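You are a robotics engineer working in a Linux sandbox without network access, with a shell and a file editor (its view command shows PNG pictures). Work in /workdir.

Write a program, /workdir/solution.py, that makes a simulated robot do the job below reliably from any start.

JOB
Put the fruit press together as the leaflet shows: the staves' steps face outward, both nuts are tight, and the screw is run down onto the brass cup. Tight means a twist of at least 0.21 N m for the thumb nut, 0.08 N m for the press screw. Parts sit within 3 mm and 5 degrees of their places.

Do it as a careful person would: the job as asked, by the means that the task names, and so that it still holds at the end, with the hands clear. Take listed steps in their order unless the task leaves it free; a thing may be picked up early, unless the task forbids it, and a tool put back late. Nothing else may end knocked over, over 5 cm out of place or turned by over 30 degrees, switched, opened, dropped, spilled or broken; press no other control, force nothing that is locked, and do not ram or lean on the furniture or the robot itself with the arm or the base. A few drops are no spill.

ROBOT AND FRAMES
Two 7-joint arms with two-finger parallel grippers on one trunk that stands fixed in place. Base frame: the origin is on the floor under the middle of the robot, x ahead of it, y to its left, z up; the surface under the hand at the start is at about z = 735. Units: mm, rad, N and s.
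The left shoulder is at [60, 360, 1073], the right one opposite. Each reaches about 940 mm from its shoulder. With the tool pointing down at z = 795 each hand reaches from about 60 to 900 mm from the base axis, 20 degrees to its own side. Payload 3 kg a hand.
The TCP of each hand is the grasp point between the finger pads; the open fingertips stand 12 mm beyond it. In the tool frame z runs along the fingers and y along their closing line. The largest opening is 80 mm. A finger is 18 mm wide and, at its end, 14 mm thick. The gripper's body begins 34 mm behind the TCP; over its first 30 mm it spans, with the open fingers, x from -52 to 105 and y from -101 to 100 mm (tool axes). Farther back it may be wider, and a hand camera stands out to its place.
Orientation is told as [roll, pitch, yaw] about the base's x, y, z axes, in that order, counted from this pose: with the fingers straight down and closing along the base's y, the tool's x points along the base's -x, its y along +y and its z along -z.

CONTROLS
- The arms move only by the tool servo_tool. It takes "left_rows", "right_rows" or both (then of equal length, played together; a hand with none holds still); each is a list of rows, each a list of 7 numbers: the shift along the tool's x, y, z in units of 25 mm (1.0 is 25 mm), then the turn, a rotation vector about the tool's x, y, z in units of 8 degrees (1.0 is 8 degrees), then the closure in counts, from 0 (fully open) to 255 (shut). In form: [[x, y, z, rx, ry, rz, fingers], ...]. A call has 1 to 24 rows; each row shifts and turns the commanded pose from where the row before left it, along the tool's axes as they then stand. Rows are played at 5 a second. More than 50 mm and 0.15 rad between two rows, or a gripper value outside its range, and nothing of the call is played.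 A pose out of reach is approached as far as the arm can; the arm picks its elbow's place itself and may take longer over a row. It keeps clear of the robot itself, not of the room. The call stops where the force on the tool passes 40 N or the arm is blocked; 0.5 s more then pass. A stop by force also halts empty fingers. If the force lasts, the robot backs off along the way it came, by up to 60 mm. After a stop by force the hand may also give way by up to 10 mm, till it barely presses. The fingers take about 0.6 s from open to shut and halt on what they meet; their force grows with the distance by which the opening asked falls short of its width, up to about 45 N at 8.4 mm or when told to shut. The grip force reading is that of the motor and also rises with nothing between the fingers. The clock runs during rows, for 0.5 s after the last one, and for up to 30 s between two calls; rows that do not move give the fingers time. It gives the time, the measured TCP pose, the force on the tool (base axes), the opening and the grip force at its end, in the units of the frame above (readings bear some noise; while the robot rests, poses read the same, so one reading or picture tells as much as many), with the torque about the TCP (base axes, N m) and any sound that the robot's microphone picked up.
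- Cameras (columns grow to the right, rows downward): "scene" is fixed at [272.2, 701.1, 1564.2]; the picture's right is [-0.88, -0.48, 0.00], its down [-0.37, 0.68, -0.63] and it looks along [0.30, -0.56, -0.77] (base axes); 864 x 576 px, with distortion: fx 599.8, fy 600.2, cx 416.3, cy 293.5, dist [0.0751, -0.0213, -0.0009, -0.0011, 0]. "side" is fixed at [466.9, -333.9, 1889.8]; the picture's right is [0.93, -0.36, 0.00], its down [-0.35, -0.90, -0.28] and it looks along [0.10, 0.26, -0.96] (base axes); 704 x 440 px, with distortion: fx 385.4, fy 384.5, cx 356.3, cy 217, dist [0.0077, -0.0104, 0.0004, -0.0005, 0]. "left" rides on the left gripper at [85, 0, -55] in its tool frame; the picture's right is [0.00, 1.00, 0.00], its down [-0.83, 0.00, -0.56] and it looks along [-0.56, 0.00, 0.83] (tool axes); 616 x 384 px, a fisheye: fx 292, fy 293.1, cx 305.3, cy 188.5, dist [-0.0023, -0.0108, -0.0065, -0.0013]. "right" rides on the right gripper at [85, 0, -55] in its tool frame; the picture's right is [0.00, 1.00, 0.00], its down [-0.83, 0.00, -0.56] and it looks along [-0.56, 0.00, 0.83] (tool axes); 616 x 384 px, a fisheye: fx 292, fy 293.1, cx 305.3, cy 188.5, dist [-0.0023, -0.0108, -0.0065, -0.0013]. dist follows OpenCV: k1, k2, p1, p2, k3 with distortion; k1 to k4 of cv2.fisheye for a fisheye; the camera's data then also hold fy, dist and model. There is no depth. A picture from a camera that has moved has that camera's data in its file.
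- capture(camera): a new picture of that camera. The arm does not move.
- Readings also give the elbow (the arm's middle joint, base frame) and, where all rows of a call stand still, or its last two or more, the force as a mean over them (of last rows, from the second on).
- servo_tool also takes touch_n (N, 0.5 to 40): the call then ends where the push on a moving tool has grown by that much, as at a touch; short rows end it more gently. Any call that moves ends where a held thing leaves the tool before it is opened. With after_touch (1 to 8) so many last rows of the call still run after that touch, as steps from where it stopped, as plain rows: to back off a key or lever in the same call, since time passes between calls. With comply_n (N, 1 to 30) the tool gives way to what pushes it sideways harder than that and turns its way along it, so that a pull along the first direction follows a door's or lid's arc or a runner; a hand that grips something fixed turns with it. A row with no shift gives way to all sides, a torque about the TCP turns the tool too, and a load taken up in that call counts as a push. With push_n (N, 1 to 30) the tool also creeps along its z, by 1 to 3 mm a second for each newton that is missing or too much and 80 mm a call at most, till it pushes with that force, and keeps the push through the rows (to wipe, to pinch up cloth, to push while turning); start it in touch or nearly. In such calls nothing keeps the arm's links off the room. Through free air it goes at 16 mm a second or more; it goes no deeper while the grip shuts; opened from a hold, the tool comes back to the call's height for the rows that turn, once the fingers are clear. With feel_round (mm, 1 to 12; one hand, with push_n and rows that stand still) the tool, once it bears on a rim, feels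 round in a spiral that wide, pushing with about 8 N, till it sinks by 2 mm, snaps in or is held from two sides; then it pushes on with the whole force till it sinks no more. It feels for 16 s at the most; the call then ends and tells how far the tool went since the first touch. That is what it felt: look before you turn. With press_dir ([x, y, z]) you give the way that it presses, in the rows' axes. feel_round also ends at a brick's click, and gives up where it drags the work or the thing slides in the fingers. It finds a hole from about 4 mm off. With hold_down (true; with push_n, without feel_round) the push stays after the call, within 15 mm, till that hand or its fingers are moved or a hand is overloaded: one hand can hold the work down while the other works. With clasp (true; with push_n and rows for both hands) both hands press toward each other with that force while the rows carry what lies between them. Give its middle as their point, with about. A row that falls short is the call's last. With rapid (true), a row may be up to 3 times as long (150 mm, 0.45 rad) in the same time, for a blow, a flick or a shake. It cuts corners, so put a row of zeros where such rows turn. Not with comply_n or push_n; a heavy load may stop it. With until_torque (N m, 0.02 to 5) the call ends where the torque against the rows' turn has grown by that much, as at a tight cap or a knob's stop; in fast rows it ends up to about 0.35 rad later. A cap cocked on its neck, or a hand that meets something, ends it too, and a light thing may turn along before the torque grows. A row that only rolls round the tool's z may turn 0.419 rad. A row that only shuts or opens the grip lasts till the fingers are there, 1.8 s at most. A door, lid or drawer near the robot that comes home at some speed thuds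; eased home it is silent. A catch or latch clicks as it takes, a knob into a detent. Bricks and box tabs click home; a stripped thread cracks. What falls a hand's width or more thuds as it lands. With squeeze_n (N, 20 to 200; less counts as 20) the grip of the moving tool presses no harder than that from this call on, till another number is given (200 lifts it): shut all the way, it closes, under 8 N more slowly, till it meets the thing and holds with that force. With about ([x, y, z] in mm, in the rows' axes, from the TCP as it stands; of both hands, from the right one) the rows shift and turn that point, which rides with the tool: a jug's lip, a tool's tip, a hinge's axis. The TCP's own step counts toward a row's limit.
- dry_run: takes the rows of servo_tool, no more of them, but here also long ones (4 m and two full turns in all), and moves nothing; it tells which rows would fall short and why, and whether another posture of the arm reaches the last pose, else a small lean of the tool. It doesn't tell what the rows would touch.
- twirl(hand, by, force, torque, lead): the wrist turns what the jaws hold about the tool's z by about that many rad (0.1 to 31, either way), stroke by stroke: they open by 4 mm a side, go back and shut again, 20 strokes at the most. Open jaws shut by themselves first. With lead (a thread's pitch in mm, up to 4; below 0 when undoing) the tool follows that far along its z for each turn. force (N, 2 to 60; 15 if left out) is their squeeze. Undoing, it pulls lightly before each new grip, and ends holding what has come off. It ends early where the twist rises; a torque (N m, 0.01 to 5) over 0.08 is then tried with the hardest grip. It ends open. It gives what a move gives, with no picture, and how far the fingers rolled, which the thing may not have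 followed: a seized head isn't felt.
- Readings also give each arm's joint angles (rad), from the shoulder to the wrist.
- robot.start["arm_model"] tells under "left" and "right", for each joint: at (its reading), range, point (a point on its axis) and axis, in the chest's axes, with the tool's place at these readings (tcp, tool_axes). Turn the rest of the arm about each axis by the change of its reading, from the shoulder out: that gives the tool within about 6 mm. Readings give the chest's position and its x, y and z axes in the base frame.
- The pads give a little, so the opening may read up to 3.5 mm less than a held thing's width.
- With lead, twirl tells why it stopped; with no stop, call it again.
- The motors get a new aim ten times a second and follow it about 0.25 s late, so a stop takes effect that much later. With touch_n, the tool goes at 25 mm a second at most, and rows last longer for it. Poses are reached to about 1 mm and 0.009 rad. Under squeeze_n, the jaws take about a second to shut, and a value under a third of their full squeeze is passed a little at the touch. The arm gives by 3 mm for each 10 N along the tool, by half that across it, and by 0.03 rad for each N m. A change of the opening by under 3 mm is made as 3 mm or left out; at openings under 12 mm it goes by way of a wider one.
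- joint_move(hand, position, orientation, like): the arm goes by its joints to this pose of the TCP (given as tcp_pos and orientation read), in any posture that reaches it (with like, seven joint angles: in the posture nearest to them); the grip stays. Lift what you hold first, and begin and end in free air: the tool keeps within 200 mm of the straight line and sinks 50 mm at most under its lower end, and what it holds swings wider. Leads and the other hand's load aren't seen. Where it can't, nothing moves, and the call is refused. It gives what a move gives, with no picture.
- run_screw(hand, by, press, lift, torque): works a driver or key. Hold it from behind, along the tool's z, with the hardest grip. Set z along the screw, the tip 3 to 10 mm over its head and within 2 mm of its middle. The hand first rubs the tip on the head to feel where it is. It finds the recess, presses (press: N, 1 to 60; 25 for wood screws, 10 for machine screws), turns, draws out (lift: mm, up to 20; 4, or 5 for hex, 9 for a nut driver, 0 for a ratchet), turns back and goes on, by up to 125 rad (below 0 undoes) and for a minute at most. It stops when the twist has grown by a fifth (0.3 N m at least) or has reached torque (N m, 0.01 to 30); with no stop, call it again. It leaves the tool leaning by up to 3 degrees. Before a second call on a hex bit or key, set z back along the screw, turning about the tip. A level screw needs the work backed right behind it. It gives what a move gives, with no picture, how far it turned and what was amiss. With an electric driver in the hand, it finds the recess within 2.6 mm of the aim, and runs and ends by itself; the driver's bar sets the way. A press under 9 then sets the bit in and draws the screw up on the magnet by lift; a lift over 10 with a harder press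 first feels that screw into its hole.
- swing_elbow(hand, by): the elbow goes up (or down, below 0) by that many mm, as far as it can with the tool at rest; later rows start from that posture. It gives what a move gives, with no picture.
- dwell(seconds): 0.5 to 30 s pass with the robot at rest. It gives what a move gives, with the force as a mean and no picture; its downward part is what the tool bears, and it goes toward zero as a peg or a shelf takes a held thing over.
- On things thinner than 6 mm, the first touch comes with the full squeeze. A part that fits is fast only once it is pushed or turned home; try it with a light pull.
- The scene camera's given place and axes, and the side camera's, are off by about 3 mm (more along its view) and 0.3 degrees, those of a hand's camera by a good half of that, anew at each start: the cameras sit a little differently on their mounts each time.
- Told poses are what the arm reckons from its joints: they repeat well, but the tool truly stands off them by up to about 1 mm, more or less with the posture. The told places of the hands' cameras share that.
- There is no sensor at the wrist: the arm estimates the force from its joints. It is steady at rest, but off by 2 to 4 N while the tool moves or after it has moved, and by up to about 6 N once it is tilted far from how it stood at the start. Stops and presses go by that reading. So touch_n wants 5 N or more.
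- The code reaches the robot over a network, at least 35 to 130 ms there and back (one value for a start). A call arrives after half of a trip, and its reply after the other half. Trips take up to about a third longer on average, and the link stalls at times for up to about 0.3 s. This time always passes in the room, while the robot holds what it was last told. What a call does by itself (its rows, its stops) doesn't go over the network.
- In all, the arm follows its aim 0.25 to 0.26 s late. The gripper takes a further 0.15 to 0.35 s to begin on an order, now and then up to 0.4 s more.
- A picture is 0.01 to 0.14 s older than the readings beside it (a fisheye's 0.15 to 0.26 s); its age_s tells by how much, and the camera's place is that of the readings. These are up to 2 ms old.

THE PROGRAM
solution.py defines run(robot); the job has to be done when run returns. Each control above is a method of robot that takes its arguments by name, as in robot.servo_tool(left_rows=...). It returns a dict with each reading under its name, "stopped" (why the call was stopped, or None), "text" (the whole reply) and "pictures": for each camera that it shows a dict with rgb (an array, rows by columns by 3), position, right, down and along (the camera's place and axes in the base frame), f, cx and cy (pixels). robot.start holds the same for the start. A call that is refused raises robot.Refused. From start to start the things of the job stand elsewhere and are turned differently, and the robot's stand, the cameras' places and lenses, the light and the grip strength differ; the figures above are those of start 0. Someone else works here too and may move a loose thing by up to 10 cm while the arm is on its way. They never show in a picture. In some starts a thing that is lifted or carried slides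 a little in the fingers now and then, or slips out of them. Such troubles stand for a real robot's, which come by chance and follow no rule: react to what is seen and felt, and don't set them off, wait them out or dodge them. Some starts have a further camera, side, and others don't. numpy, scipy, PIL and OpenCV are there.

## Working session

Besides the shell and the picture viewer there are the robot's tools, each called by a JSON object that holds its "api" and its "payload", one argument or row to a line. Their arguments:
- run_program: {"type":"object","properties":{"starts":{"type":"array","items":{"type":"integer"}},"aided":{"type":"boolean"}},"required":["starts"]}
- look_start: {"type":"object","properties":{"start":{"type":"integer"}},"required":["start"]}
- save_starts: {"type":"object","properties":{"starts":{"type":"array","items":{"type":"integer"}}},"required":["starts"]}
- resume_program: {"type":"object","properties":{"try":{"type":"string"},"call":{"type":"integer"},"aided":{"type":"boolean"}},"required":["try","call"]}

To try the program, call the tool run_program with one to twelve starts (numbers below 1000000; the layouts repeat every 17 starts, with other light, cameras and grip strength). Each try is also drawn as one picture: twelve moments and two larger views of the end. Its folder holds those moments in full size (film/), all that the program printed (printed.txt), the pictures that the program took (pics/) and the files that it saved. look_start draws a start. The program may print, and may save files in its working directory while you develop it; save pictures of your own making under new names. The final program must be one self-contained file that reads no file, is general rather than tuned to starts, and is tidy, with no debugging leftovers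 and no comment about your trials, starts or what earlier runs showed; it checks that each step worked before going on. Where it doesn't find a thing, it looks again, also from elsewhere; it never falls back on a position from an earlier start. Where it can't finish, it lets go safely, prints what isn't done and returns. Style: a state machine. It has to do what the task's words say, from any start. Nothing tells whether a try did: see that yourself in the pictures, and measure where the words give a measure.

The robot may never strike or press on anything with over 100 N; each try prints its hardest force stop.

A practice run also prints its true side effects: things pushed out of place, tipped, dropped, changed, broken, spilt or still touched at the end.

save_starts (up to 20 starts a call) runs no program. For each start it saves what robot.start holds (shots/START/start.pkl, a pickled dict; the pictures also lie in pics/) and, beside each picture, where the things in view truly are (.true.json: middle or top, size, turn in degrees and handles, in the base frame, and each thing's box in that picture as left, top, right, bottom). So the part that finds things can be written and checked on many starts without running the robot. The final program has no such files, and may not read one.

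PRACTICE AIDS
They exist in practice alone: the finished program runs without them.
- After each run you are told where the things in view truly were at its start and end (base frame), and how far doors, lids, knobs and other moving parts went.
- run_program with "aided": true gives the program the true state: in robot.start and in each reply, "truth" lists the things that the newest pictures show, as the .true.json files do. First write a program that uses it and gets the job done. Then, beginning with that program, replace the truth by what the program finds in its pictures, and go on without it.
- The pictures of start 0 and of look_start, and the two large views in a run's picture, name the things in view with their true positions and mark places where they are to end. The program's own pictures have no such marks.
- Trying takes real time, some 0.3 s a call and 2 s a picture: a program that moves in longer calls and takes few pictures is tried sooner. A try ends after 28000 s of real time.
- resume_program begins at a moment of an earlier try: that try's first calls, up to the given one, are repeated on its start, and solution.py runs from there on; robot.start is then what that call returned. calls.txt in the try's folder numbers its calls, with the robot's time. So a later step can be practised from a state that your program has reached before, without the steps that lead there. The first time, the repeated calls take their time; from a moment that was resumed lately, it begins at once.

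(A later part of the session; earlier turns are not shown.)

```bash
cd /workdir && cat src/3_vision.py src/4_survey.py
```

```text
# ---------------------------------------------------------------- pictures

CAMERA = frame(85, 0, -55, pitch=-34.2) @ frame(yaw=90)     # as built, in the tool frame


@dataclass(eq=False)
class Mount:
    """Where a hand's camera sits in the tool frame."""
    pose: np.ndarray


class View:
    """A picture of a hand's camera, with the tool's pose and opening."""

    def __init__(self, picture, pose, mount, opening):
        self.pose, self.mount = pose, mount
        self.fingers = Thing("fingers", finger_shape(opening), np.eye(4), held=True)
        self.focal = np.array([picture["f"], picture.get("fy", picture["f"])])
        self.centre = np.array([picture["cx"], picture["cy"]]) - 0.5
        self.lens = np.r_[np.asarray(picture["dist"], float)[3::-1], 1]
        self.image = cv2.GaussianBlur(picture["rgb"].astype(np.float32), (0, 0), 0.6)

    def to_camera(self, thing=None):
        """The pose that takes a thing's points, or the base frame's, to the camera's axes."""
        if thing is None:
            return inv(self.pose @ self.mount.pose)
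        return (inv(self.mount.pose) if thing.held else self.to_camera()) @ thing.pose

    def project(self, points):
        radius = np.hypot(points[..., 0], points[..., 1]) + 1e-9
        angle = np.arctan2(radius, points[..., 2])
        scale = angle * np.polyval(self.lens, np.minimum(angle, 1.2) ** 2) / radius
        return points[..., :2] * scale[..., None] * self.focal + self.centre

    def shows(self, pixels):
        """Whether the pixels lie in the lens's circle and above the gripper's body."""
        across, down = np.moveaxis((pixels - self.centre) / self.focal, -1, 0)
        return ((np.hypot(across, down) < 1.0) & (pixels[..., 1] > 3)
                & (down < 0.63 - 0.2 * across ** 2))

    def sample(self, pixels, image=None):
        return cv2.remap(self.image if image is None else image, pixels.astype(np.float32),
                         None, cv2.INTER_LINEAR, borderMode=cv2.BORDER_REPLICATE)


class Sighting:
    """The edges of a thing that one view should show, and the contrast across each."""
    STEP = 0.25

    def __init__(self, view, thing, others, slack):
        self.view, self.thing = view, thing
        to_camera = view.to_camera(thing)
        eye = inv(to_camera)[:3, 3]
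        edges = np.vstack([thing.shape.marks] + [
            solid.edges(eye) for solid in thing.shape.solids if solid.sharp])
        edges = move_edges(to_camera, edges)
        edges = edges[view.shows(view.project(edges[:, :3]))]
        for other in [] if thing is view.fingers else {thing, view.fingers, *others}:
            pose = view.to_camera(other)
            for solid in other.shape.solids:
                grow = -0.15 if other is thing else 1.0
                edges = edges[~solid.moved(pose).hides(edges[:, :3], np.zeros(3), grow)]
        pixels = view.project(edges[:, :3])
        along = view.project(edges[:, :3] + edges[:, 3:6]) - pixels
        per_mm = norm(along, axis=1)
        scale = view.focal[0] / norm(edges[:, :3], axis=1)
        keep = per_mm > 0.3 * scale
        self.points = apply(inv(to_camera), edges[keep, :3])
        self.pixels, along = pixels[keep], along[keep] / per_mm[keep, None]
        self.normals = along[:, ::-1] * [1, -1]
        if not keep.any():
            return
        self.middle = int((slack * scale.max() + 4) / self.STEP)
        offsets = np.arange(-self.middle - 3, self.middle + 4) * self.STEP
        across = self.pixels[:, None] + self.normals[:, None] * offsets[:, None]
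        profile = sum(view.sample(across + k * along[:, None]) for k in (-1, 0, 1)) / 3
        slope = profile[:, 6:] - profile[:, :-6]
        sign = edges[keep, 6:]
        self.contrast = np.where(sign, np.maximum(sign * slope[..., 0], 0),
                                 norm(slope, axis=2) / math.sqrt(3))

    def offsets(self):
        """How far each edge has moved across itself since the sighting was made, in pixels."""
        pixels = self.view.project(apply(self.view.to_camera(self.thing), self.points))
        return ((pixels - self.pixels) * self.normals).sum(axis=1)

    def slopes(self, body, axes):
        """Change of the offsets with each of the body's six moves that is named."""
        pose, before = body.pose, self.offsets()
        columns = []
        for step in np.eye(6)[axes] * 0.05:
            body.pose = pose @ twist(step)
            columns.append((self.offsets() - before) / 0.05)
        body.pose = pose
        return np.array(columns).T

    def peaks(self):
        c = self.contrast
        is_peak = (c[:, 1:-1] >= c[:, 2:]) & (c[:, 1:-1] > c[:, :-2])
        return np.pad(is_peak * np.clip((c[:, 1:-1] - 3) / 12, 0, 1), ((0, 0), (1, 1)))

    def rating(self, blur):
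        """For each edge and offset, how near a clear edge of the picture is."""
        span = np.arange(-int(2 * blur / self.STEP), int(2 * blur / self.STEP) + 1)
        peaks = np.pad(self.peaks(), ((0, 0), (len(span) // 2,) * 2))
        width = self.contrast.shape[1]
        return np.max([peaks[:, i:i + width] * math.exp(-(k * self.STEP / blur) ** 2)
                       for i, k in enumerate(span)], axis=0)

    def matches(self, reach):
        """Offset and strength of the picture's best edge near each of the model's."""
        grid = (np.arange(self.contrast.shape[1]) - self.middle) * self.STEP
        near = np.exp(-((grid - self.offsets()[:, None]) / reach) ** 2)
        peaks = self.peaks()
        best = np.argmax(peaks * near * self.contrast ** 0.3, axis=1)
        best = np.clip(best, 1, len(grid) - 2)
        rows = np.arange(len(best))
        a, b, c = (self.contrast[rows, best + k] for k in (-1, 0, 1))
        fine = np.clip(0.5 * (a - c) / np.minimum(a - 2 * b + c, -1e-6), -1, 1)
        return grid[best] + fine * self.STEP, peaks[rows, best] * (near[rows, best] > 0.1)


def sight(pairs, others, slack):
    sightings = [Sighting(view, thing, others, slack) for view, thing in pairs]
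    return [s for s in sightings if len(s.points) >= 6]


def search(sightings, body, spread):
    """Move the body, within the spread of its six moves, to where the edges match best."""
    spread = np.asarray(spread, float)
    axes = spread > 0
    slopes = [s.slopes(body, axes) for s in sightings]
    random = np.random.default_rng(0)
    best = np.zeros((1, axes.sum()))
    for share, blur, count in ((1, 2.5, 2500), (0.25, 1.6, 1200), (0.08, 1.0, 600)):
        tries = best[random.integers(len(best), size=count)]
        tries = np.vstack([best, tries + random.uniform(-share, share, tries.shape)])
        score = -0.02 * sum(len(s.points) for s in sightings) * (tries ** 2).mean(axis=1)
        for s, slope in zip(sightings, slopes):
            rating = s.rating(blur)
            index = np.rint((tries * spread[axes]) @ slope.T / s.STEP).astype(int) + s.middle
            index = np.clip(index, 0, rating.shape[1] - 1)
            score += rating[np.arange(len(rating)), index].sum(axis=1)
        best = tries[np.argsort(-score)[:12]]
    move = np.zeros(6)
    move[axes] = best[0] * spread[axes]
    body.pose = body.pose @ twist(move)


def adjust(sightings, priors):
    """Robust least squares on the edges. Priors: {body: (pose, its six uncertainties)}.

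    Returns the share of the edges that the pictures show where they should be.
    """
    axes = {body: np.asarray(sigma) > 0 for body, (_, sigma) in priors.items()}
    ends = np.cumsum([a.sum() for a in axes.values()])
    columns = {body: slice(end - axes[body].sum(), end) for body, end in zip(axes, ends)}
    stiffness = np.concatenate([np.asarray(sigma, float)[axes[body]] ** -2
                                for body, (_, sigma) in priors.items()])
    blocks = []
    for s in sightings:
        blocks.append(np.zeros((len(s.points), ends[-1])))
        for body in {s.thing, s.view, s.view.mount} & set(priors):
            blocks[-1][:, columns[body]] = s.slopes(body, axes[body])
    jacobian = np.vstack(blocks)
    for reach in (2.5, 1.8, 1.3, 1.0, 1.0):
        found, strength = np.hstack([s.matches(reach) for s in sightings])
        error = np.concatenate([s.offsets() for s in sightings]) - found
        drift = np.concatenate([untwist(inv(pose) @ body.pose)[axes[body]]
                                for body, (pose, _) in priors.items()])
        step = np.zeros(ends[-1])
        for _ in range(4):
            weight = strength / (1 + ((error + jacobian @ step) / (0.4 * reach)) ** 2) / 0.7 ** 2
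            step = -np.linalg.solve((jacobian.T * weight) @ jacobian + np.diag(stiffness),
                                    jacobian.T @ (weight * error) + stiffness * drift)
        for body in priors:
            move = np.zeros(6)
            move[axes[body]] = step[columns[body]]
            body.pose = body.pose @ twist(move)
    return float(np.mean(strength * np.exp(-(error + jacobian @ step) ** 2)))


def measure(thing, views, spread, others=(), sigma=None):
    """Fit the thing's pose to the views; returns how well it matches, 0 to 1."""
    spread = np.asarray(spread, float)
    pairs = [(view, thing) for view in views]
    prior = thing.pose, spread if sigma is None else sigma
    size = max(norm(s.pose[:3, 3]) + norm(s.half) for s in thing.shape.solids)
    sightings = sight(pairs, others, norm(spread[:3]) + math.radians(spread[3:].max()) * size)
    if sightings:
        search(sightings, thing, spread)
        sightings = sight(pairs, others, 2)
    return adjust(sightings, {thing: prior}) if sightings else 0.0


def calibrate(mount, views, base=None):
    """Fit the camera's mount to the finger pads in its views, and to the base if given."""
    pairs = [(view, view.fingers) for view in views]
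    priors = {mount: (CAMERA, (2, 2, 2.5, 0.15, 0.15, 0.15))}
    if base is None:
        search(sight(pairs, [], 8), mount, (6, 6, 7, 0, 0, 0))
    else:
        measure(base, views, (4, 4, 4, 0, 0, 3))
        pairs += [(view, base) for view in views]
        priors[base] = base.pose, (9, 9, 9, 0, 0, 9)
        priors.update({view: (view.pose, (0.3, 0.3, 0.3, 0.06, 0.06, 0.06)) for view in views})
    return [adjust(sight(pairs, [], 2), priors) for _ in range(2)][-1]


# ---------------------------------------------------------------- finding things

# Mean and spread of log(red / green), log(green / blue) and log(green), less the table's.
COLOURS = {
    "table": ((0.0, 0.0, -0.03), (0.035, 0.06, 0.25)),
    "red": ((0.53, -0.05, -0.75), (0.2, 0.1, 0.5)),
    "print": ((0.6, 0.0, -1.4), (0.35, 0.3, 0.55)),
    "brass": ((0.08, 0.52, 0.03), (0.09, 0.28, 0.3)),
    "wood": ((0.14, 0.19, -0.22), (0.07, 0.09, 0.25)),
    "brown": ((0.19, 0.19, -0.8), (0.08, 0.16, 0.33)),
    "dark": ((0.0, 0.0, -1.15), (0.09, 0.18, 0.6)),
    "steel": ((-0.02, -0.12, -0.15), (0.045, 0.07, 0.5)),
}


class Chart:
    """Maps of the materials at given heights above the table, fused from several views."""
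    CELL = 2.5

    def __init__(self, views, xs=(230, 1120), ys=(-720, 720)):
        grid = np.meshgrid(np.arange(*xs, self.CELL), np.arange(*ys, self.CELL), indexing="ij")
        self.ground = np.stack([*grid, np.full_like(grid[0], TABLE)], axis=-1)
        self.views = views
        self.tones = [self.tones_of(view) for view in views]
        self.levels = {}

    def tones_of(self, view):
        """The picture's tones less the table's, and where it is not taken up by the hand."""
        red, green, blue = np.moveaxis(np.log(view.image + 4), -1, 0)
        tones = np.dstack([red - green, green - blue, green])
        hand = np.zeros(green.shape, np.uint8)
        for solid in view.fingers.shape.solids:
            corners = apply(solid.pose, solid.half * list(itertools.product((-1, 1), repeat=3)))
            hull = view.project(apply(view.to_camera(view.fingers), corners)).astype(np.int32)
            cv2.fillConvexPoly(hand, cv2.convexHull(hull), 1)
        free = view.shows(np.moveaxis(np.indices(green.shape)[::-1], 0, -1))
        free = (free & (cv2.dilate(hand, np.ones((11, 11), np.uint8)) == 0)).astype(np.float32)
        x, y = np.mgrid[330:1000:8, -620:620:8]
        pixels = view.project(apply(view.to_camera(), np.dstack([x, y, 0 * x + TABLE])))
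        seen = view.sample(pixels, tones)[view.sample(pixels, free) > 0.9]
        seen = seen[seen[:, 2] >= np.percentile(seen[:, 2], 40)] if len(seen) else np.zeros((1, 3))
        table = np.median(seen, axis=0)
        for _ in range(8):
            weight = np.exp(-(((seen - table) / (0.03, 0.04, 0.15)) ** 2).sum(axis=1)) + 1e-9
            table = weight @ seen / weight.sum()
        return np.dstack([tones - table, free]).astype(np.float32)

    def layer(self, colour, height):
        """How much each cell at that height looks like the material."""
        if height not in self.levels:
            level = []
            for view, tones in zip(self.views, self.tones):
                points = apply(view.to_camera(), self.ground + height * UP).astype(np.float32)
                drop = (view.pose @ view.mount.pose)[2, 3] - TABLE - height
                seen = view.sample(view.project(points), tones)
                steep = max(drop, 0) / norm(points, axis=-1)
                level.append((seen[..., :3].astype(np.float16),
                              (seen[..., 3] * steep ** 8).astype(np.float32)))
            self.levels = {height: level}
        mean, spread = np.array(COLOURS[colour], np.float32)
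        alike = sum(weight * np.exp(-(((seen - mean) / spread) ** 2).sum(axis=-1) / 2)
                    for seen, weight in self.levels[height])
        return alike / (sum(weight for _, weight in self.levels[height]) + 1e-3)

    def templates(self, shape):
        """For each material and height, the shape's top faces against their surroundings."""
        reach = max(norm(s.pose[:2, 3]) + norm(s.half) for s in shape.solids if s.colour) + 14
        axis = np.arange(-int(reach / self.CELL), int(reach / self.CELL) + 1) * self.CELL
        x, y = np.meshgrid(axis, axis, indexing="ij")
        faces = []
        for solid in shape.solids:
            if solid.colour:
                top = solid.pose[2, 3] + (solid.half[2] if solid.pose[2, 2] > 0.99 else 0)
                gap = solid.distance(np.dstack([x, y, 0 * x + top - 0.01]))
                if solid.colour == "print":
                    gap = np.hypot((x - solid.pose[0, 3]) * 2, y - solid.pose[1, 3]) - solid.half[0]
                faces.append((solid.colour, round(top), gap))
        templates = {}
        for colour, top in sorted({face[:2] for face in faces}, key=lambda face: face[::-1]):
            own = np.min([g for c, t, g in faces if (c, t) == (colour, top)], axis=0)
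            alike = np.min([g for c, t, g in faces if c == colour], axis=0)
            higher = np.min([g for c, t, g in faces if t > top] + [0 * x + 9], axis=0)
            inside = np.clip(1 - own / 1.2, 0, 1) * (higher > 0.5)
            around = (own < 12) & (alike > 4)
            templates[colour, top] = inside / inside.sum() - around / max(around.sum(), 1)
        if shape.alone:
            gap = np.min([g for _, _, g in faces], axis=0)
            around = (gap > 6) & (gap < 14)
            templates["table", 0] = 0.5 * around / around.sum()
        return templates

    def peaks(self, shape, taken=(), count=1, turns=None):
        """The best (score, pose) pairs for the shape standing on the table, clear of the taken."""
        templates = self.templates(shape)
        layers = [self.layer(*key) for key in templates]
        size = len(next(iter(templates.values())))
        if turns is None:
            turns = np.arange(0, shape.period, 330 / size) if shape.period > 30 else [0]
        best = np.full(self.ground.shape[:2], -1.0, np.float32)
        best_turn = np.zeros_like(best)
        for turn in turns:
            spin = cv2.getRotationMatrix2D(((size - 1) / 2,) * 2, turn, 1)
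            score = sum(cv2.filter2D(layer, -1, cv2.warpAffine(template, spin, (size, size)),
                                     borderType=cv2.BORDER_CONSTANT)
                        for layer, template in zip(layers, templates.values())) / len(layers)
            best_turn[score > best] = turn
            best = np.maximum(best, score)
        for thing in taken:
            for solid in thing.solids():
                level = self.ground + (solid.pose[2, 3] - TABLE) * UP
                best[solid.distance(level) < 10] = -1
        found = []
        for _ in range(count):
            cell = np.unravel_index(np.argmax(best), best.shape)
            found.append((float(best[cell]), frame(*self.ground[cell], best_turn[cell])))
            best[norm(self.ground - self.ground[cell], axis=-1) < 26] = -1
        return found

    def find(self, name, taken, count=1, shape=None, turns=None):
        """Up to so many things of that name whose colours and edges the views bear out."""
        shape = shape or SHAPES[name]
        rated = []
        for score, pose in self.peaks(shape, taken, count + 2, turns):
            if score > 0.15 and (len(rated) < count or score > 0.7 * rated[count - 1][1]):
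                thing = Thing(name, shape, pose)
                match = measure(thing, self.views, (6, 6, 0, 0, 0, min(shape.period, 6)), taken)
                rated.append((score * match, score, thing))
        rated.sort(key=lambda entry: -entry[0])
        return [thing for rating, _, thing in rated[:count] if rating > 0.08]
```

```bash
cd /workdir && cat src/5_arms.py
```

```text
# ---------------------------------------------------------------- the arms

LINK_RADIUS = 48.0


def palm_points():
    """Points on the gripper's body and on what stands out from it, in the tool frame."""
    body = surface([box(40, 204, (-110, -34))], 8)
    body[:, 0] *= np.interp(body[:, 2], (-76, -36), (1.55, 1))
    fittings = [box((-52, -30), 32, (-82, -46)), box((28, 90), 24, (-98, -68)),
                box(36, 24, (-28, 5), at=CAMERA)]
    return np.vstack([body, surface(fittings, 8), surface([box(56, (-92, -44), (-150, -110))], 14)])


def finger_points(opening):
    return surface([box(width, sorted((side * opening / 2, side * (opening / 2 + thick))), z)
                    for width, thick, z in ((18, 14, (-6, 12)), (20, 19, (-20, -6)),
                                            (20, 24, (-34, -20))) for side in (1, -1)], 5)


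PALM = palm_points()


def stance(pose, near):
    """A tool pose as its place, its heading (counted from near that one) and its lean."""
    yaw = near + wrap(heading(pose @ FINGERS_DOWN) - near)
    return np.r_[pose[:3, 3], yaw, untwist(frame(yaw=-yaw) @ pose @ FINGERS_DOWN)[3:5]]


def pose_of(stance):
    return frame(*stance[:4]) @ twist([0, 0, 0, *stance[4:], 0]) @ FINGERS_DOWN


def between(start, end, step=45.0, turn=8.0):
    """The stances after the start up to the end, at most so many mm and degrees apart."""
    count = max(1, norm((end - start)[:3]) / step, norm((end - start)[3:]) / turn)
    return np.linspace(start, end, math.ceil(count) + 1)[1:]


def straight(start, end, step=45.0):
    """The poses on the shortest way from one pose to another."""
    start = stance(start, 0)
    return [pose_of(s) for s in between(start, stance(end, start[3]), step)]


class Setback(Exception):
    """A step did not work."""


class Room:
    """The solids that a hand has to keep clear of."""

    def __init__(self, things):
        self.solids = [solid for thing in things for solid in thing.solids()]
        middles = np.array([s.pose[:3, 3] for s in self.solids]).reshape(-1, 3)
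        halves = np.array([np.abs(s.pose[:3, :3]) @ s.half for s in self.solids]).reshape(-1, 3)
        self.low, self.high = middles - halves, middles + halves

    def gaps(self, points, within):
        """The distances from the points to those solids that may be so near."""
        beyond = np.maximum(points.min(axis=0) - self.high, self.low - points.max(axis=0))
        near = itertools.compress(self.solids, beyond.max(axis=1) < within)
        return np.array([solid.distance(points).min() for solid in near] + [within])


class Arm:
    """One arm: its readings, its camera, what it can reach and how it gets there."""
    MARGIN = 18.0       # kept from all things on the way

    def __init__(self, robot, side, readings):
        self.robot, self.side, self.readings = robot, side, readings
        self.sign = 1 if side == "left" else -1
        self.shoulder = (np.array(robot.start["chest position"])
                         + robot.start["arm_model"][side]["point"][0])
        self.mount = Mount(CAMERA)
        self.closure = 0
        self.load = None        # what it holds, as a thing in the tool frame

    def reading(self, name):
        return self.readings[f"{self.side}_{name}"]

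    @property
    def pose(self):
        roll, pitch, yaw = np.degrees(self.reading("orientation"))
        return frame(*self.reading("tcp_pos"), yaw, pitch, roll) @ FINGERS_DOWN

    @property
    def opening(self):
        return self.reading("gripper_width")

    @opening.setter
    def opening(self, width):
        """Takes effect with the next rows."""
        self.closure = int(np.clip(round(255 * (1 - width / 80)), 0, 255))

    def look(self):
        picture = self.robot.capture(camera=self.side)["pictures"][self.side]
        return View(picture, self.pose, self.mount, self.opening)

    # What it can reach

    def easy_yaw(self, pose):
        """The heading at which the wrist is midway between its stops."""
        x, y, _ = pose[:3, 3] - self.shoulder
        return math.degrees(math.atan2(y, x)) - 45 * self.sign

    @property
    def wound(self):
        """How far the wrist stands turned from its middle."""
        return self.sign * (math.degrees(self.reading("joint angles")[6]) + 45)

    def links(self, pose):
        """Middles of the links behind the hand; the wrist's centre comes last."""
        along = pose[:3, 2]
        flange = pose[:3, 3] - 207 * along
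        across = np.cross(along, self.shoulder - flange)
        across /= norm(across)
        wrist = flange + 88 * np.cross(across, along)
        return np.array([flange, flange + 35 * along, flange + 65 * along,
                         wrist - 50 * across, wrist + 50 * across, wrist])

    def strain(self, pose):
        """How near the pose is to the arm's limits; infinite beyond them."""
        links = self.links(pose) - self.shoulder
        near, far = norm(links[0, :2]), norm(links[-1])
        wound = abs(wrap(heading(pose @ FINGERS_DOWN) - self.easy_yaw(pose)))
        if near < 245 or far > 715 or wound > 164 + (715 - far) / 2:
            return math.inf
        return (max(0, 285 - near) / 20 + (max(0, far - 650) / 30) ** 2
                + (max(0, wound - 120) / 35) ** 2 + far / 1000 + wound / 200)

    def cost(self, pose, fingers, room):
        """How awkward it is to come down to the pose; infinite where that won't do."""
        strain = max(self.strain(pose), self.strain(shifted(pose, 110 * UP)))
        if strain == math.inf:
            return strain
        for points, radius, easy in ((apply(pose, fingers), 0, 6), (apply(pose, PALM), 0, 15),
                                     (self.links(pose), LINK_RADIUS, 25)):
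            gaps = room.gaps(points, easy + radius) - radius
            if gaps.min() < -1 or points[:, 2].min() - radius < TABLE + 0.5:
                return math.inf
            strain += easy / 4 * np.maximum((easy + 1.5) / (gaps + 1.5) - 1, 0).sum()
        return strain

    def above(self, pose, room, points=None):
        """The lowest pose straight over the given one that has the margin all round."""
        points = self.outline() if points is None else points
        while True:
            placed = apply(pose, points)
            gap = min(room.gaps(placed, self.MARGIN).min(), placed[:, 2].min() - TABLE,
                      room.gaps(self.links(pose), self.MARGIN + LINK_RADIUS).min() - LINK_RADIUS)
            if gap >= self.MARGIN:
                return pose
            pose = shifted(pose, max(self.MARGIN - gap, 6) * UP)

    def outline(self):
        """Points on the hand and on what it holds."""
        opening = max(self.opening, 80 * (1 - self.closure / 255))
        load = [surface(self.load.solids(), 12)] if self.load else []
        return np.vstack([PALM[::2], finger_points(opening)[::3], *load])

    # How it gets there

    def ends(self, goal):
        """The stances here and at the goal, with headings that keep the wrist off its stops."""
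        return (stance(self.pose, self.easy_yaw(self.pose) + self.wound),
                stance(goal, self.easy_yaw(goal) + np.clip(self.wound, -8, 8)))

    def route(self, goal, room):
        """Poses up from here, along the lowest arch over all in the way, and down to the goal."""
        start, end = self.ends(goal)
        track = np.vstack([start, between(start, end, 25, 10)])
        points = self.outline()
        heights = np.array([self.above(pose_of(s), room, points)[2, 3] for s in track])
        needed = np.pad(np.where(heights > track[:, 2] + 0.01, heights, 0), 1)
        track[:, 2] = heights = np.max([needed[:-2], heights, needed[2:]], axis=0)
        corners = [0]
        while corners[-1] < len(track) - 1:
            rise = heights[corners[-1] + 1:] - heights[corners[-1]]
            slopes = rise / np.arange(1, len(rise) + 1)
            corners.append(corners[-1] + 1 + np.flatnonzero(slopes > slopes.max() - 0.01)[-1])
        stops = [start, *track[corners], end]
        return [pose_of(s) for a, b in zip(stops, stops[1:]) if norm(b - a) > 0.01
                for s in [*between(a, b), b]] + [goal]

    def rows(self, poses):
        steps = [untwist(inv(a) @ b) for a, b in zip([self.pose] + poses, poses)]
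        return [(step / (25, 25, 25, 8, 8, 8)).round(5).tolist() + [self.closure] for step in steps]

    def call(self, control, **arguments):
        """Run one of the robot's controls; returns why it was stopped, or None."""
        self.readings.update(getattr(self.robot, control)(**arguments))
        return self.readings["stopped"]

    def play(self, poses, **options):
        rows = self.rows(poses)
        for first in range(0, len(rows), 24):
            if self.call("servo_tool", **{f"{self.side}_rows": rows[first:first + 24]}, **options):
                break
        return self.readings["stopped"]

    def move(self, goal, step=45.0, **options):
        """Go straight to the goal and come to rest; returns why it was stopped, or None."""
        return self.play(straight(self.pose, goal, step) + [goal], **options)

    def travel(self, goal, room):
        for _ in range(2):
            if not self.play(self.route(goal, room)):
                return
            self.check_load()
        raise Setback(f"the {self.side} arm was stopped on its way")

    def lower(self, goal, touch, beyond=0.0):
        """Go down to the goal, or so far beyond, till the tool bears on something.

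        Returns how high above the goal it is left.
        """
        end = shifted(goal, -beyond * UP)
        for _ in range(4):
            over = at_height(goal, self.pose[2, 3])
            poses = straight(self.pose, over, 5) + straight(over, end, 3 if beyond else 5) + [end]
            stopped = self.play(poses, touch_n=touch)
            self.check_load()
            left = self.pose[2, 3] - goal[2, 3]
            if not stopped or left < 1.5 or over[2, 3] - self.pose[2, 3] < 1.5:
                break
        return left

    def grip(self, width):
        self.opening = width
        self.play([self.pose])

    def press(self, poses, force, **options):
        """Play the poses while pushing straight down."""
        down = (-UP @ self.pose[:3, :3]).round(4).tolist()
        return self.play(poses, push_n=force, press_dir=down, **options)

    def rolls(self, angle, step):
        """The poses that turn the tool clockwise about its own axis."""
        count = math.ceil(abs(angle) / step)
        return [self.pose @ frame(yaw=angle * (k + 1) / count) for k in range(count)]

    def feel_twist(self, angle):
        """Turn a little and come to rest; returns the twist against it, in N m."""
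        poses = self.rolls(angle, angle)
        self.play(poses * 2)
        return self.reading("ft_torque")[2]

    def check_load(self):
        if self.load and self.opening < 3:
            raise Setback(f"the {self.load.name} has slipped out of the fingers")


def move_together(arms, goals):
    """Both hands go to their goals at once, high above the table."""
    rows = [arm.rows([pose_of(s) for s in between(*arm.ends(goal))])
            for arm, goal in zip(arms, goals)]
    count = max(map(len, rows)) + 2
    rows = [own + [[0] * 6 + [arm.closure]] * (count - len(own)) for arm, own in zip(arms, rows)]
    for first in range(0, count, 24):
        if arms[0].call("servo_tool", **{f"{arm.side}_rows": own[first:first + 24]
                                         for arm, own in zip(arms, rows)}):
            break
```

```bash
cd /workdir && cat src/6_plans.py dev/dbg.py
```

```text
# ---------------------------------------------------------------- the leaflet's steps

@dataclass(eq=False)
class Grip:
    """A way to hold a part: the tool's pose in the part's frame."""
    pose: np.ndarray
    cost: float = 0.0
    roll: float = 0.0       # how far the hand leans along its closing line while it closes

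    @property
    def approach(self):
        return self.pose @ frame(z=6, roll=self.roll) @ frame(z=-6)

    @property
    def upright(self):
        return self.pose[2, 2] < -0.999 and norm(self.pose[:2, 3]) < 0.1


def pinches(x, y, floor, yaw=0, tilts=(0, 10, -10, 20, -20, 30, -30), cost=0.0, weight=1.0, roll=0):
    """Grips whose pads cover the point x, y and whose tips come down to the floor's height."""
    grips = []
    for tilt in tilts:
        height = floor + 6 * math.cos(math.radians(tilt)) + 9 * math.sin(math.radians(abs(tilt)))
        grips.append(Grip(hand_frame(x, y, height, yaw, tilt) @ frame(z=-6),
                          cost + weight * (tilt / 20) ** 2, roll))
    return grips


def stave_grips():
    return [grip for yaw in (90, -90) for y in (0, -3.5, 3.5)
            for grip in pinches(-3, y, 83.5, yaw, (0, 10, -10, 20, -20, 30), abs(y) / 7)]


def hoop_grips(radius):
    """By a lug, the hand leaning outward."""
    grips = []
    for tilt in (0, 10, 20, 30, 38):
        x = radius + 1.5 + 9 * math.cos(math.radians(tilt)) + 6 * math.sin(math.radians(tilt))
        grips += pinches(x, 0, 2, 0, [tilt], 0, 0.5) + pinches(x, 0, 2, 180, [-tilt], 1, 0.5)
    return grips


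def low_grips(highest):
    """For a low round part; those that are high or off its middle serve in tight places."""
    return pinches(0, 0, 2, weight=3) + [
        grip for x in (0, -5) for grip in pinches(x, 0, highest, 0, (0, 6, 12, 15, 22), 5 - x)]


def beam_grips():
    """By its sides, or else by its bush."""
    return ([grip for x in (0, -25, 25, -50, 50) for roll in (0, 9, -9) for grip in
             pinches(x, 0, 7.5 if roll else 5, cost=(x / 25) ** 2 + abs(roll) / 2, roll=roll)]
            + [grip for yaw in range(15, 180, 15) for grip in pinches(0, 0, 17.5, yaw, cost=10)])


@dataclass
class Step:
    """One kind of part and where it goes."""
    name: str
    host: str           # the thing that takes it
    seats: list         # its poses in the host's frame
    depth: float        # how far above its seat it begins to go in
    width: float        # of the place where it is held
    grips: list
    thread: float = 0.0     # how far it is then screwed down


STEPS = [
    Step("stave", "base", POCKETS, 18, 8, stave_grips()),
    Step("wide hoop", "base", [frame(z=FLOOR, yaw=90)], 82, 9.8, hoop_grips(68.8)),
    Step("narrow hoop", "base", [frame(z=127, yaw=90)], 18, 9.8, hoop_grips(62.8)),
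    Step("plate", "base", [frame(z=FLOOR)], 82, 27.2, pinches(0, 0, 53)),
    Step("cup", "plate", [frame(z=59.5)], 12.5, 35.6, low_grips(8)),
    Step("beam", "base", [frame(z=SHOULDER)], 32, 29.8, beam_grips()),
    Step("nut", "base", [frame(x, z=198.5) for x in (-POST, POST)], 6, 30.5, low_grips(6), 9.5),
    Step("screw", "beam", [frame(z=-11)], 36.5, 23.4, pinches(0, 0, 99, weight=20), 21.5),
]
PLAY = 16.0     # how much wider than a part the fingers open


@dataclass
class Plan:
    """Which arm takes which part where, and how it holds it."""
    step: Step
    arm: Arm
    part: Thing
    grip: Grip
    host: Thing
    seat: np.ndarray    # the part's pose to be, in the host's frame

    @property
    def target(self):
        return self.host.pose @ self.seat


def make_plan(step, parts, host, things, arms, penalty):
    """The easiest of the moves that bring all the parts to the step's seats, or None.

    The penalty is a further cost for an arm and a grip.
    """
    turns = [frame(yaw=yaw) for yaw in np.arange(0, 360, SHAPES[step.name].period or 10)]
    fingers = finger_points(step.width + PLAY)
    options = list(itertools.product(arms, step.grips))
    picks, puts = [], []
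    for part in parts:
        room = Room([thing for thing in things if thing is not part])
        picks.append([[arm.cost(part.pose @ turn @ grip.approach, fingers, room) for turn in turns]
                      for arm, grip in options])
    room = Room([thing for thing in things if [thing] != parts])
    for seat in step.seats:
        puts.append([[arm.cost(host.pose @ seat @ turn @ grip.pose, fingers, room)
                      for turn in turns] for arm, grip in options])
    total = (np.min(picks, axis=2)[:, None] + np.min(puts, axis=2)[None]
             + [grip.cost + penalty(arm, grip) for arm, grip in options])
    best = total.min(axis=2)
    i, j = min(zip(*linear_sum_assignment(np.minimum(best, 1000))), key=lambda pair: best[pair])
    if best[i, j] == math.inf:
        return None
    k = np.argmin(total[i, j])
    arm, grip = options[k]
    parts[i].pose = parts[i].pose @ turns[np.argmin(picks[i][k])]
    return Plan(step, arm, parts[i], grip, host, step.seats[j] @ turns[np.argmin(puts[j][k])])




# ---- debug tail
import pickle, time as _time, traceback
np.set_printoptions(precision=2, suppress=True, linewidth=250)
_log = open('log.txt', 'w', buffering=1); _shots = []; _events = []
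def L(*a): print(*a, file=_log)
_n = [0]
_call = Arm.call
def call(self, control, **a):
    r = _call(self, control, **a); rd = self.readings; _n[0] += 1
    rows = a.get(self.side + '_rows'); o = {k: v for k, v in a.items() if not k.endswith('_rows') and k not in ('hand', 'press_dir')}
    extra = [l[:110] for l in rd['text'].split('\n') if not l.startswith(('left', 'right', 'time', 'chest', 'stops so'))]
    s = stance(self.pose, self.easy_yaw(self.pose) + self.wound)
    L('  #%d t%.0f %s %s%s' % (_n[0], rd['time'], self.side[0], len(rows) if rows else control, o or ''), s.round(1), 'F', self.reading('wrist_force'), 'Tz', self.reading('ft_torque')[2], 'w', self.opening, extra or '')
    return r
Arm.call = call
_look = Arm.look
def look(self):
    v = _look(self); _n[0] += 1; v.n = _n[0]; v.side = self.side; v.w = self.opening; L('  #%d look' % _n[0]); return v
Arm.look = look
_locate = Assembly.locate
def locate(self, thing, views, spread, sigma=None):
    b = thing.pose; m = _locate(self, thing, views, spread, sigma)
    if len(views) < 4:
        L('    %s%s m%.2f' % (thing.name, '(held)' * thing.held, m), untwist(inv(b) @ thing.pose), '->', untwist(thing.pose) if thing.held else np.r_[thing.pose[:3, 3], heading(thing.pose)].round(1))
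        ld = [a.load for a in self.arms if a.load]
        _events.append(dict(n=[v.n for v in views], side=views[0].side, w=views[0].w, pose=views[0].pose, mount=views[0].mount.pose, name=thing.name, held=thing.held, before=b, after=thing.pose, m=m,
            grip=self.plan.grip.pose if self.plan else None, load=(ld[0].name, ld[0].pose) if ld else None, things=[(t.name, t.pose) for t in self.things if t is not thing]))
    return m
Assembly.locate = locate
def _wrap(name):
    f = getattr(Assembly, name)
    def g(self):
        L(name.upper(), 'cpu %.0f' % _time.process_time())
        try: r = f(self)
        except Setback as e: L('  !!!', e); raise
        if name == 'choose' and r is State.REACH:
            p = self.plan; L('=====', p.part.name, p.arm.side, 'grip', stance(p.grip.pose, 0).round(1), p.grip.roll, 'seat', untwist(p.seat).round(0))
        if name == 'calibrate':
            for a in self.arms: L('  mount', untwist(inv(CAMERA) @ a.mount.pose))
            for t in self.things: L('  ', t.name, np.r_[t.pose[:3, 3], heading(t.pose)].round(1))
        return r
    setattr(Assembly, name, g)
for _s in State:
    if _s is not State.DONE: _wrap(_s.name.lower())
def run(robot):
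    A = Assembly(robot)
    try: A.run()
    except Exception: traceback.print_exc(); L(traceback.format_exc())
    pickle.dump(dict(events=_events, things=[(t.name, t.pose) for t in A.things], mounts={a.side: a.mount.pose for a in A.arms}), open('events.pkl', 'wb'))
    print('time', A.arms[0].readings['time'], 'cpu', round(_time.process_time()))
```

```bash
cd /workdir && cat src/7_machine.py
```

```text
# ---------------------------------------------------------------- the state machine

class State(Enum):
    SURVEY = auto()         # look the table over
    CALIBRATE = auto()      # fit each hand's camera on the base
    CHOOSE = auto()         # plan the next move
    REACH = auto()          # go above the part and measure it
    GRASP = auto()
    CARRY = auto()
    ALIGN = auto()          # measure the part in the fingers and the place that takes it
    INSERT = auto()
    TIGHTEN = auto()        # a nut
    DRIVE = auto()          # the screw
    RELEASE = auto()        # let go and check
    RECOVER = auto()        # after a step that did not work
    SEARCH = auto()         # for a thing that is not where it was
    INSPECT = auto()
    GIVE_UP = auto()
    DONE = auto()


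INVENTORY = {"base": 1, "leaflet": 1, "rack": 1, "screw": 1, "beam": 1, "wide hoop": 1,
             "narrow hoop": 1, "plate": 1, "cup": 1, "nut": 2}
LOOKOUTS = [(660, 140, 1110, 10), (440, 140, 1130, 15),     # x, sideways, z and tilt
            (440, -140, 1130, 15), (660, -140, 1110, 10)]
SEEN = 0.25             # the least match that counts as seeing a thing
NUT_PITCH = 1.25
SCREW_PITCH = 4.0
TIGHT = 0.3             # N m, for the nuts and the screw


class Assembly:
    def __init__(self, robot):
        self.robot = robot
        readings = dict(robot.start)
        self.arms = [Arm(robot, side, readings) for side in ("left", "right")]
        self.things = []        # all that stands on the table
        self.fitted = []        # the parts that are in their places
        self.started = None     # a nut or the screw that sits on its thread
        self.overview = []
        self.plan = None
        self.lost = None
        self.surveys = 0
        self.setbacks = 0       # since the last part was fitted
        self.failures = Counter()

    def run(self):
        state = State.SURVEY
        while state is not State.DONE:
            try:
                state = getattr(self, state.name.lower())()
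            except (Setback, self.robot.Refused) as trouble:
                print(f"{state.name}: {trouble}")
                self.setbacks += 1
                if state is State.GIVE_UP:
                    return
                state = State.RECOVER if self.setbacks < 9 else State.GIVE_UP

    # What is known

    def named(self, name):
        return [thing for thing in self.things if thing.name == name]

    def room(self):
        return Room(self.things)

    def open_steps(self):
        """The leaflet's steps that are still to do, each with its free seats."""
        steps = []
        for step in STEPS:
            taken = [part.pose for part in self.fitted if part.name == step.name]
            seats = [seat for seat in step.seats if not any(
                apart(self.named(step.host)[0].pose @ seat, pose) < 15 for pose in taken)]
            if seats:
                steps.append(replace(step, seats=seats))
        return steps

    def locate(self, thing, views, spread, sigma=None):
        """Measure a thing, and keep the result if it is seen; returns the match."""
        before = thing.pose
        others = [t for t in self.things + [arm.load for arm in self.arms] if t and t is not thing]
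        match = measure(thing, views, spread, others, sigma)
        if match < SEEN:
            thing.pose = before
        elif thing.name == "base":
            for part in self.fitted:
                part.pose = thing.pose @ inv(before) @ part.pose
        return match

    def locate_standing(self, thing, views, reach):
        """Measure a thing that stands within that reach of where it is thought to be."""
        spread = (reach, reach, 0, 0, 0, reach if thing.shape.period else 0)
        if thing.name != "stave":
            return self.locate(thing, views, spread)
        rated = []
        for pose in (thing.pose, thing.pose @ frame(yaw=180)):
            thing.pose = pose
            rated.append((self.locate(thing, views, np.minimum(spread, 3)), thing.pose))
        match, thing.pose = max(rated, key=lambda entry: entry[0])
        return match

    def find(self, chart, name, count):
        shape = FULL_RACK if name == "rack" else SHAPES[name]
        turns = np.arange(-60, 61, 2) if name == "leaflet" else None
        for thing in chart.find(name, self.things, count, shape, turns):
            thing.shape = SHAPES[name]
            self.things.append(thing)
            if name == "rack":
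                self.things += [Thing("stave", SHAPES["stave"], thing.pose @ slot) for slot in SLOTS]
            if name == "screw":
                self.things.append(Thing("block", SHAPES["block"], thing.pose))

    def make_way(self, arm=None):
        """Park the arms other than that one."""
        for other in self.arms:
            rest = hand_frame(400, 560 * other.sign, 1130)
            if other is not arm and apart(other.pose, rest) > 20:
                other.travel(rest, self.room())

    # The states

    def survey(self):
        """Each further round looks from other places."""
        back, aside = 70 * self.surveys, 15 * self.surveys * (-1) ** self.surveys
        for x, y, z, tilt in LOOKOUTS:
            move_together(self.arms, [hand_frame(x - back / 2, y + 290 * arm.sign, z, aside, tilt)
                                      for arm in self.arms])
            self.overview += [arm.look() for arm in self.arms]
        self.surveys += 1
        for arm in self.arms:
            calibrate(arm.mount, [view for view in self.overview if view.mount is arm.mount])
        chart = Chart(self.overview)
        for name, count in INVENTORY.items():
            if len(self.named(name)) < count:
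                self.find(chart, name, count - len(self.named(name)))
        missing = [name for name, count in INVENTORY.items() if len(self.named(name)) < count]
        if not missing:
            return State.CALIBRATE
        print("Not seen:", ", ".join(missing))
        return State.SURVEY if self.surveys < 3 else State.GIVE_UP

    def calibrate(self):
        base, = self.named("base")
        for arm in reversed(self.arms):
            self.make_way(arm)
            views = [view for view in self.overview if view.mount is arm.mount]
            toward = frame(*base.pose[:2, 3], TABLE, arm.easy_yaw(base.pose) + 45 * arm.sign)
            for turn, opening in ((-75 * arm.sign, 50), (75 * arm.sign, 28)):
                arm.opening = opening
                lookout = toward @ frame(-90, yaw=turn) @ hand_frame(-60, 0, 253)
                arm.travel(arm.above(lookout, self.room()), self.room())
                views.append(arm.look())
            calibrate(arm.mount, views, base)
        for thing in self.things[1:]:
            self.locate_standing(thing, self.overview, 8 if thing.name == "block" else 3)
        return State.CHOOSE

    def choose(self):
        steps = self.open_steps()
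        if not steps:
            return State.INSPECT
        step = steps[0]
        host, = self.named(step.host)
        parts = [part for part in self.named(step.name) if part not in self.fitted]
        if self.started:
            parts = [self.started]
            step = replace(step, seats=[inv(host.pose) @ self.started.pose],
                           grips=[grip for grip in step.grips if grip.upright])
        busy = self.plan.arm if self.plan else self.arms[0]
        plan = make_plan(step, parts, host, self.things, self.arms,
                         lambda arm, grip: 3 * self.failures[arm, grip] + 1.5 * (arm is not busy))
        if plan is None:
            print(f"No hand can bring the {step.name} to its place")
            return State.GIVE_UP
        self.plan = plan
        return State.REACH

    def reach(self):
        plan, arm, part = self.plan, self.plan.arm, self.plan.part
        self.make_way(arm)
        arm.opening = plan.step.width + PLAY
        planned = part.pose @ plan.grip.approach
        arm.travel(arm.above(shifted(planned, 45 * UP), self.room()), self.room())
        if self.locate_standing(part, [arm.look()], 6) < SEEN:
            return self.lose(part)
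        change = untwist(inv(planned) @ part.pose @ plan.grip.approach)
        if norm(change[:3]) > 5 or norm(change[3:]) > 20:
            raise Setback(f"the {part.name} stands otherwise than planned")
        return State.GRASP

    def grasp(self):
        plan, arm, part = self.plan, self.plan.arm, self.plan.part
        before = part.pose
        left = arm.lower(part.pose @ plan.grip.approach, touch=8)
        if self.locate_standing(part, [arm.look()], 3) < SEEN:
            return self.lose(part)
        if left > 4 or apart(before, part.pose) > 3:
            raise Setback(f"the fingers did not get round the {part.name}")
        arm.grip(0)
        if abs(arm.opening - plan.step.width) > 4:
            raise Setback(f"the fingers did not close on the {part.name}")
        self.things.remove(part)
        arm.load = Thing(part.name, part.shape.moved(inv(plan.grip.pose)), np.eye(4), held=True)
        return self.screwing() if part is self.started else State.CARRY

    def seated_pose(self):
        """The tool's pose once the part that it holds is in its seat."""
        return self.plan.target @ self.plan.grip.pose @ inv(self.plan.arm.load.pose)

    def held_pose(self):
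        return self.plan.arm.pose @ self.plan.arm.load.pose @ inv(self.plan.grip.pose)

    def carry(self):
        arm = self.plan.arm
        arm.move(shifted(arm.pose, 24 * UP), step=8)
        arm.check_load()
        over = shifted(self.seated_pose(), (self.plan.step.depth + 8) * UP)
        arm.travel(arm.above(over, self.room()), self.room())
        return State.ALIGN

    def align(self):
        plan, arm = self.plan, self.plan.arm
        views = [arm.look()]
        if self.locate(arm.load, views, (3, 0.5, 3, 1, 3, 1), (1.5, 0.3, 1, 0.6, 1.5, 0.6)) < SEEN:
            raise Setback(f"the {plan.part.name} is not seen in the fingers")
        if self.locate(plan.host, views, (2, 2, 1, 0, 0, 1), (0.8, 0.8, 0.5, 0, 0, 0.5)) < SEEN:
            return self.lose(plan.host)
        return State.INSERT

    def insert(self):
        arm, step, goal = self.plan.arm, self.plan.step, self.seated_pose()
        left = arm.lower(shifted(goal, (step.depth + 4) * UP), touch=10)
        if left < 3:
            left = arm.lower(goal, touch=6, beyond=4)
            if 2 < left < step.depth + 4:
                arm.press([arm.pose] * 2, 8, feel_round=3)
                arm.check_load()
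            if arm.pose[2, 3] - goal[2, 3] < 2:
                if step.thread:
                    self.started = self.plan.part
                return self.screwing() if step.thread and self.plan.grip.upright else State.RELEASE
        raise Setback(f"the {step.name} did not go in")

    def screwing(self):
        return State.TIGHTEN if self.plan.part.name == "nut" else State.DRIVE

    def wring(self, free):
        """Turn on in small steps till the twist, less that of the free wrist, shows it tight."""
        twists = []
        while len(twists) < 10 and self.plan.arm.wound > -150:
            twists.append(self.plan.arm.feel_twist(2.5) - free)
            if len(twists) > 1 and min(twists[-2:]) > TIGHT or twists[-1] > 2 * TIGHT:
                print(f"The {self.plan.part.name} is tight: {twists[-1]:.2f} N m")
                self.started = None
                return True
        return False

    def tighten(self):
        arm = self.plan.arm
        for _ in range(6):
            if not arm.call("twirl", hand=arm.side, by=31, lead=NUT_PITCH, torque=TIGHT):
                continue
            if arm.wound < -90:
                arm.play(arm.rolls(-90, 20))
            free = np.mean([arm.feel_twist(2.5) for _ in range(4)][1:])
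            arm.grip(0)
            if self.wring(free):
                return State.RELEASE
        raise Setback("the nut does not come tight")

    def drive(self):
        """Half a turn at a time; the fingers go back over the top of the bar."""
        plan, arm = self.plan, self.plan.arm
        cup_top = plan.host.pose[2, 3] + STEPS[-1].seats[0][2, 3] - plan.step.thread
        if arm.wound < 60:
            arm.press(arm.rolls(arm.wound - 90, 15), 4)
        free = np.mean([arm.feel_twist(2.5) for _ in range(4)][1:])
        tip = self.held_pose()[2, 3]
        for _ in range(18):
            start, grip = arm.pose, inv(self.held_pose()) @ arm.pose
            while arm.wound > -85:
                near = tip - cup_top < 4
                stopped = arm.press(arm.rolls(min(arm.wound + 90, 96 if near else 200),
                                              4 if near else 15), 4, until_torque=0.25)
                if stopped and self.wring(free):
                    return State.RELEASE
            turned = (heading(start @ inv(arm.pose)) - 30) % 360 + 30
            tip -= SCREW_PITCH * turned / 360
            screw = at_height(self.held_pose(), tip)
            arm.grip(plan.step.width + 10)
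            again = screw @ frame(yaw=180) @ grip
            arm.move(shifted(arm.pose, 24 * UP))
            arm.play(arm.rolls(-180, 20))
            arm.lower(again, touch=8)
            arm.grip(0)
            if abs(arm.opening - plan.step.width) > 4:
                break
        raise Setback("the screw does not come down onto the cup")

    def let_go(self):
        plan, arm = self.plan, self.plan.arm
        plan.part.pose = self.held_pose()
        self.things.append(plan.part)
        arm.load = None
        arm.grip(plan.step.width + PLAY)
        self.rise(arm)

    def rise(self, arm):
        top = arm.above(shifted(arm.pose, 45 * UP), self.room())
        start = shifted(arm.pose, 16 * UP)
        arm.play(straight(arm.pose, start, 8) + straight(start, top) + [top] * 2)

    def release(self):
        plan, part = self.plan, self.plan.part
        self.let_go()
        target = plan.target
        if plan.step.thread and not self.started:
            original, = (step for step in STEPS if step.name == part.name)
            target = at_height(target, plan.host.pose[2, 3] + original.seats[0][2, 3]
                               - plan.step.thread)
        part.pose = frame(*part.pose[:2, 3], target[2, 3], heading(part.pose))
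        if self.locate(part, [plan.arm.look()], (3, 3, 3, 2, 2, 3), (1, 1, 1, 1, 1, 2)) < SEEN:
            return self.lose(part)
        off = untwist(inv(target) @ part.pose)
        turned = abs(wrap(off[5], part.shape.period)) if not plan.step.thread and part.shape.period else 0
        if norm(off[:3]) > 3 or turned > 4:
            raise Setback(f"the {part.name} does not sit in its place")
        if not self.started:
            self.fitted.append(part)
            self.setbacks = 0
        return State.CHOOSE

    def lose(self, thing):
        self.lost = thing
        raise Setback(f"the {thing.name} is not where it was")

    def recover(self):
        if self.plan is None:
            return State.GIVE_UP
        plan, arm = self.plan, self.plan.arm
        if arm.load and arm.opening < 3:
            self.lost, plan.part.pose = plan.part, self.held_pose()
            arm.load = None
        if arm.load and not self.started:
            return State.SEARCH if self.lost else State.CARRY
        if arm.load:
            self.let_go()
        else:
            arm.grip(max(arm.opening, plan.step.width + PLAY))
            self.rise(arm)
        self.failures[arm, plan.grip] += not self.lost
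        return State.SEARCH if self.lost else State.CHOOSE

    def search(self):
        thing, arm = self.lost, self.plan.arm
        if thing in self.things:
            self.things.remove(thing)
        if not arm.load:
            arm.opening = 80
        x, y, _ = thing.pose[:3, 3]
        toward = frame(x, y, TABLE, arm.easy_yaw(thing.pose) + 45 * arm.sign)
        views = []
        for turn in (0, 60, -60):
            lookout = toward @ frame(-60, yaw=turn) @ hand_frame(-40, 0, 300, 0, 10)
            arm.travel(arm.above(lookout, self.room()), self.room())
            views.append(arm.look())
        chart = Chart(views, (x - 220, x + 220), (y - 220, y + 220))
        for found in chart.find(thing.name, self.things):
            thing.pose, self.lost = found.pose, None
            self.things.append(thing)
            print(f"Found the {thing.name} again")
            return State.CARRY if arm.load else State.CHOOSE
        return State.GIVE_UP

    def inspect(self):
        self.make_way()
        print("The press is put together")
        return State.DONE

    def give_up(self):
        print("Not done:", ", ".join(step.name for step in self.open_steps()))
        self.make_way()
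        return State.DONE


def run(robot):
    Assembly(robot).run()
```

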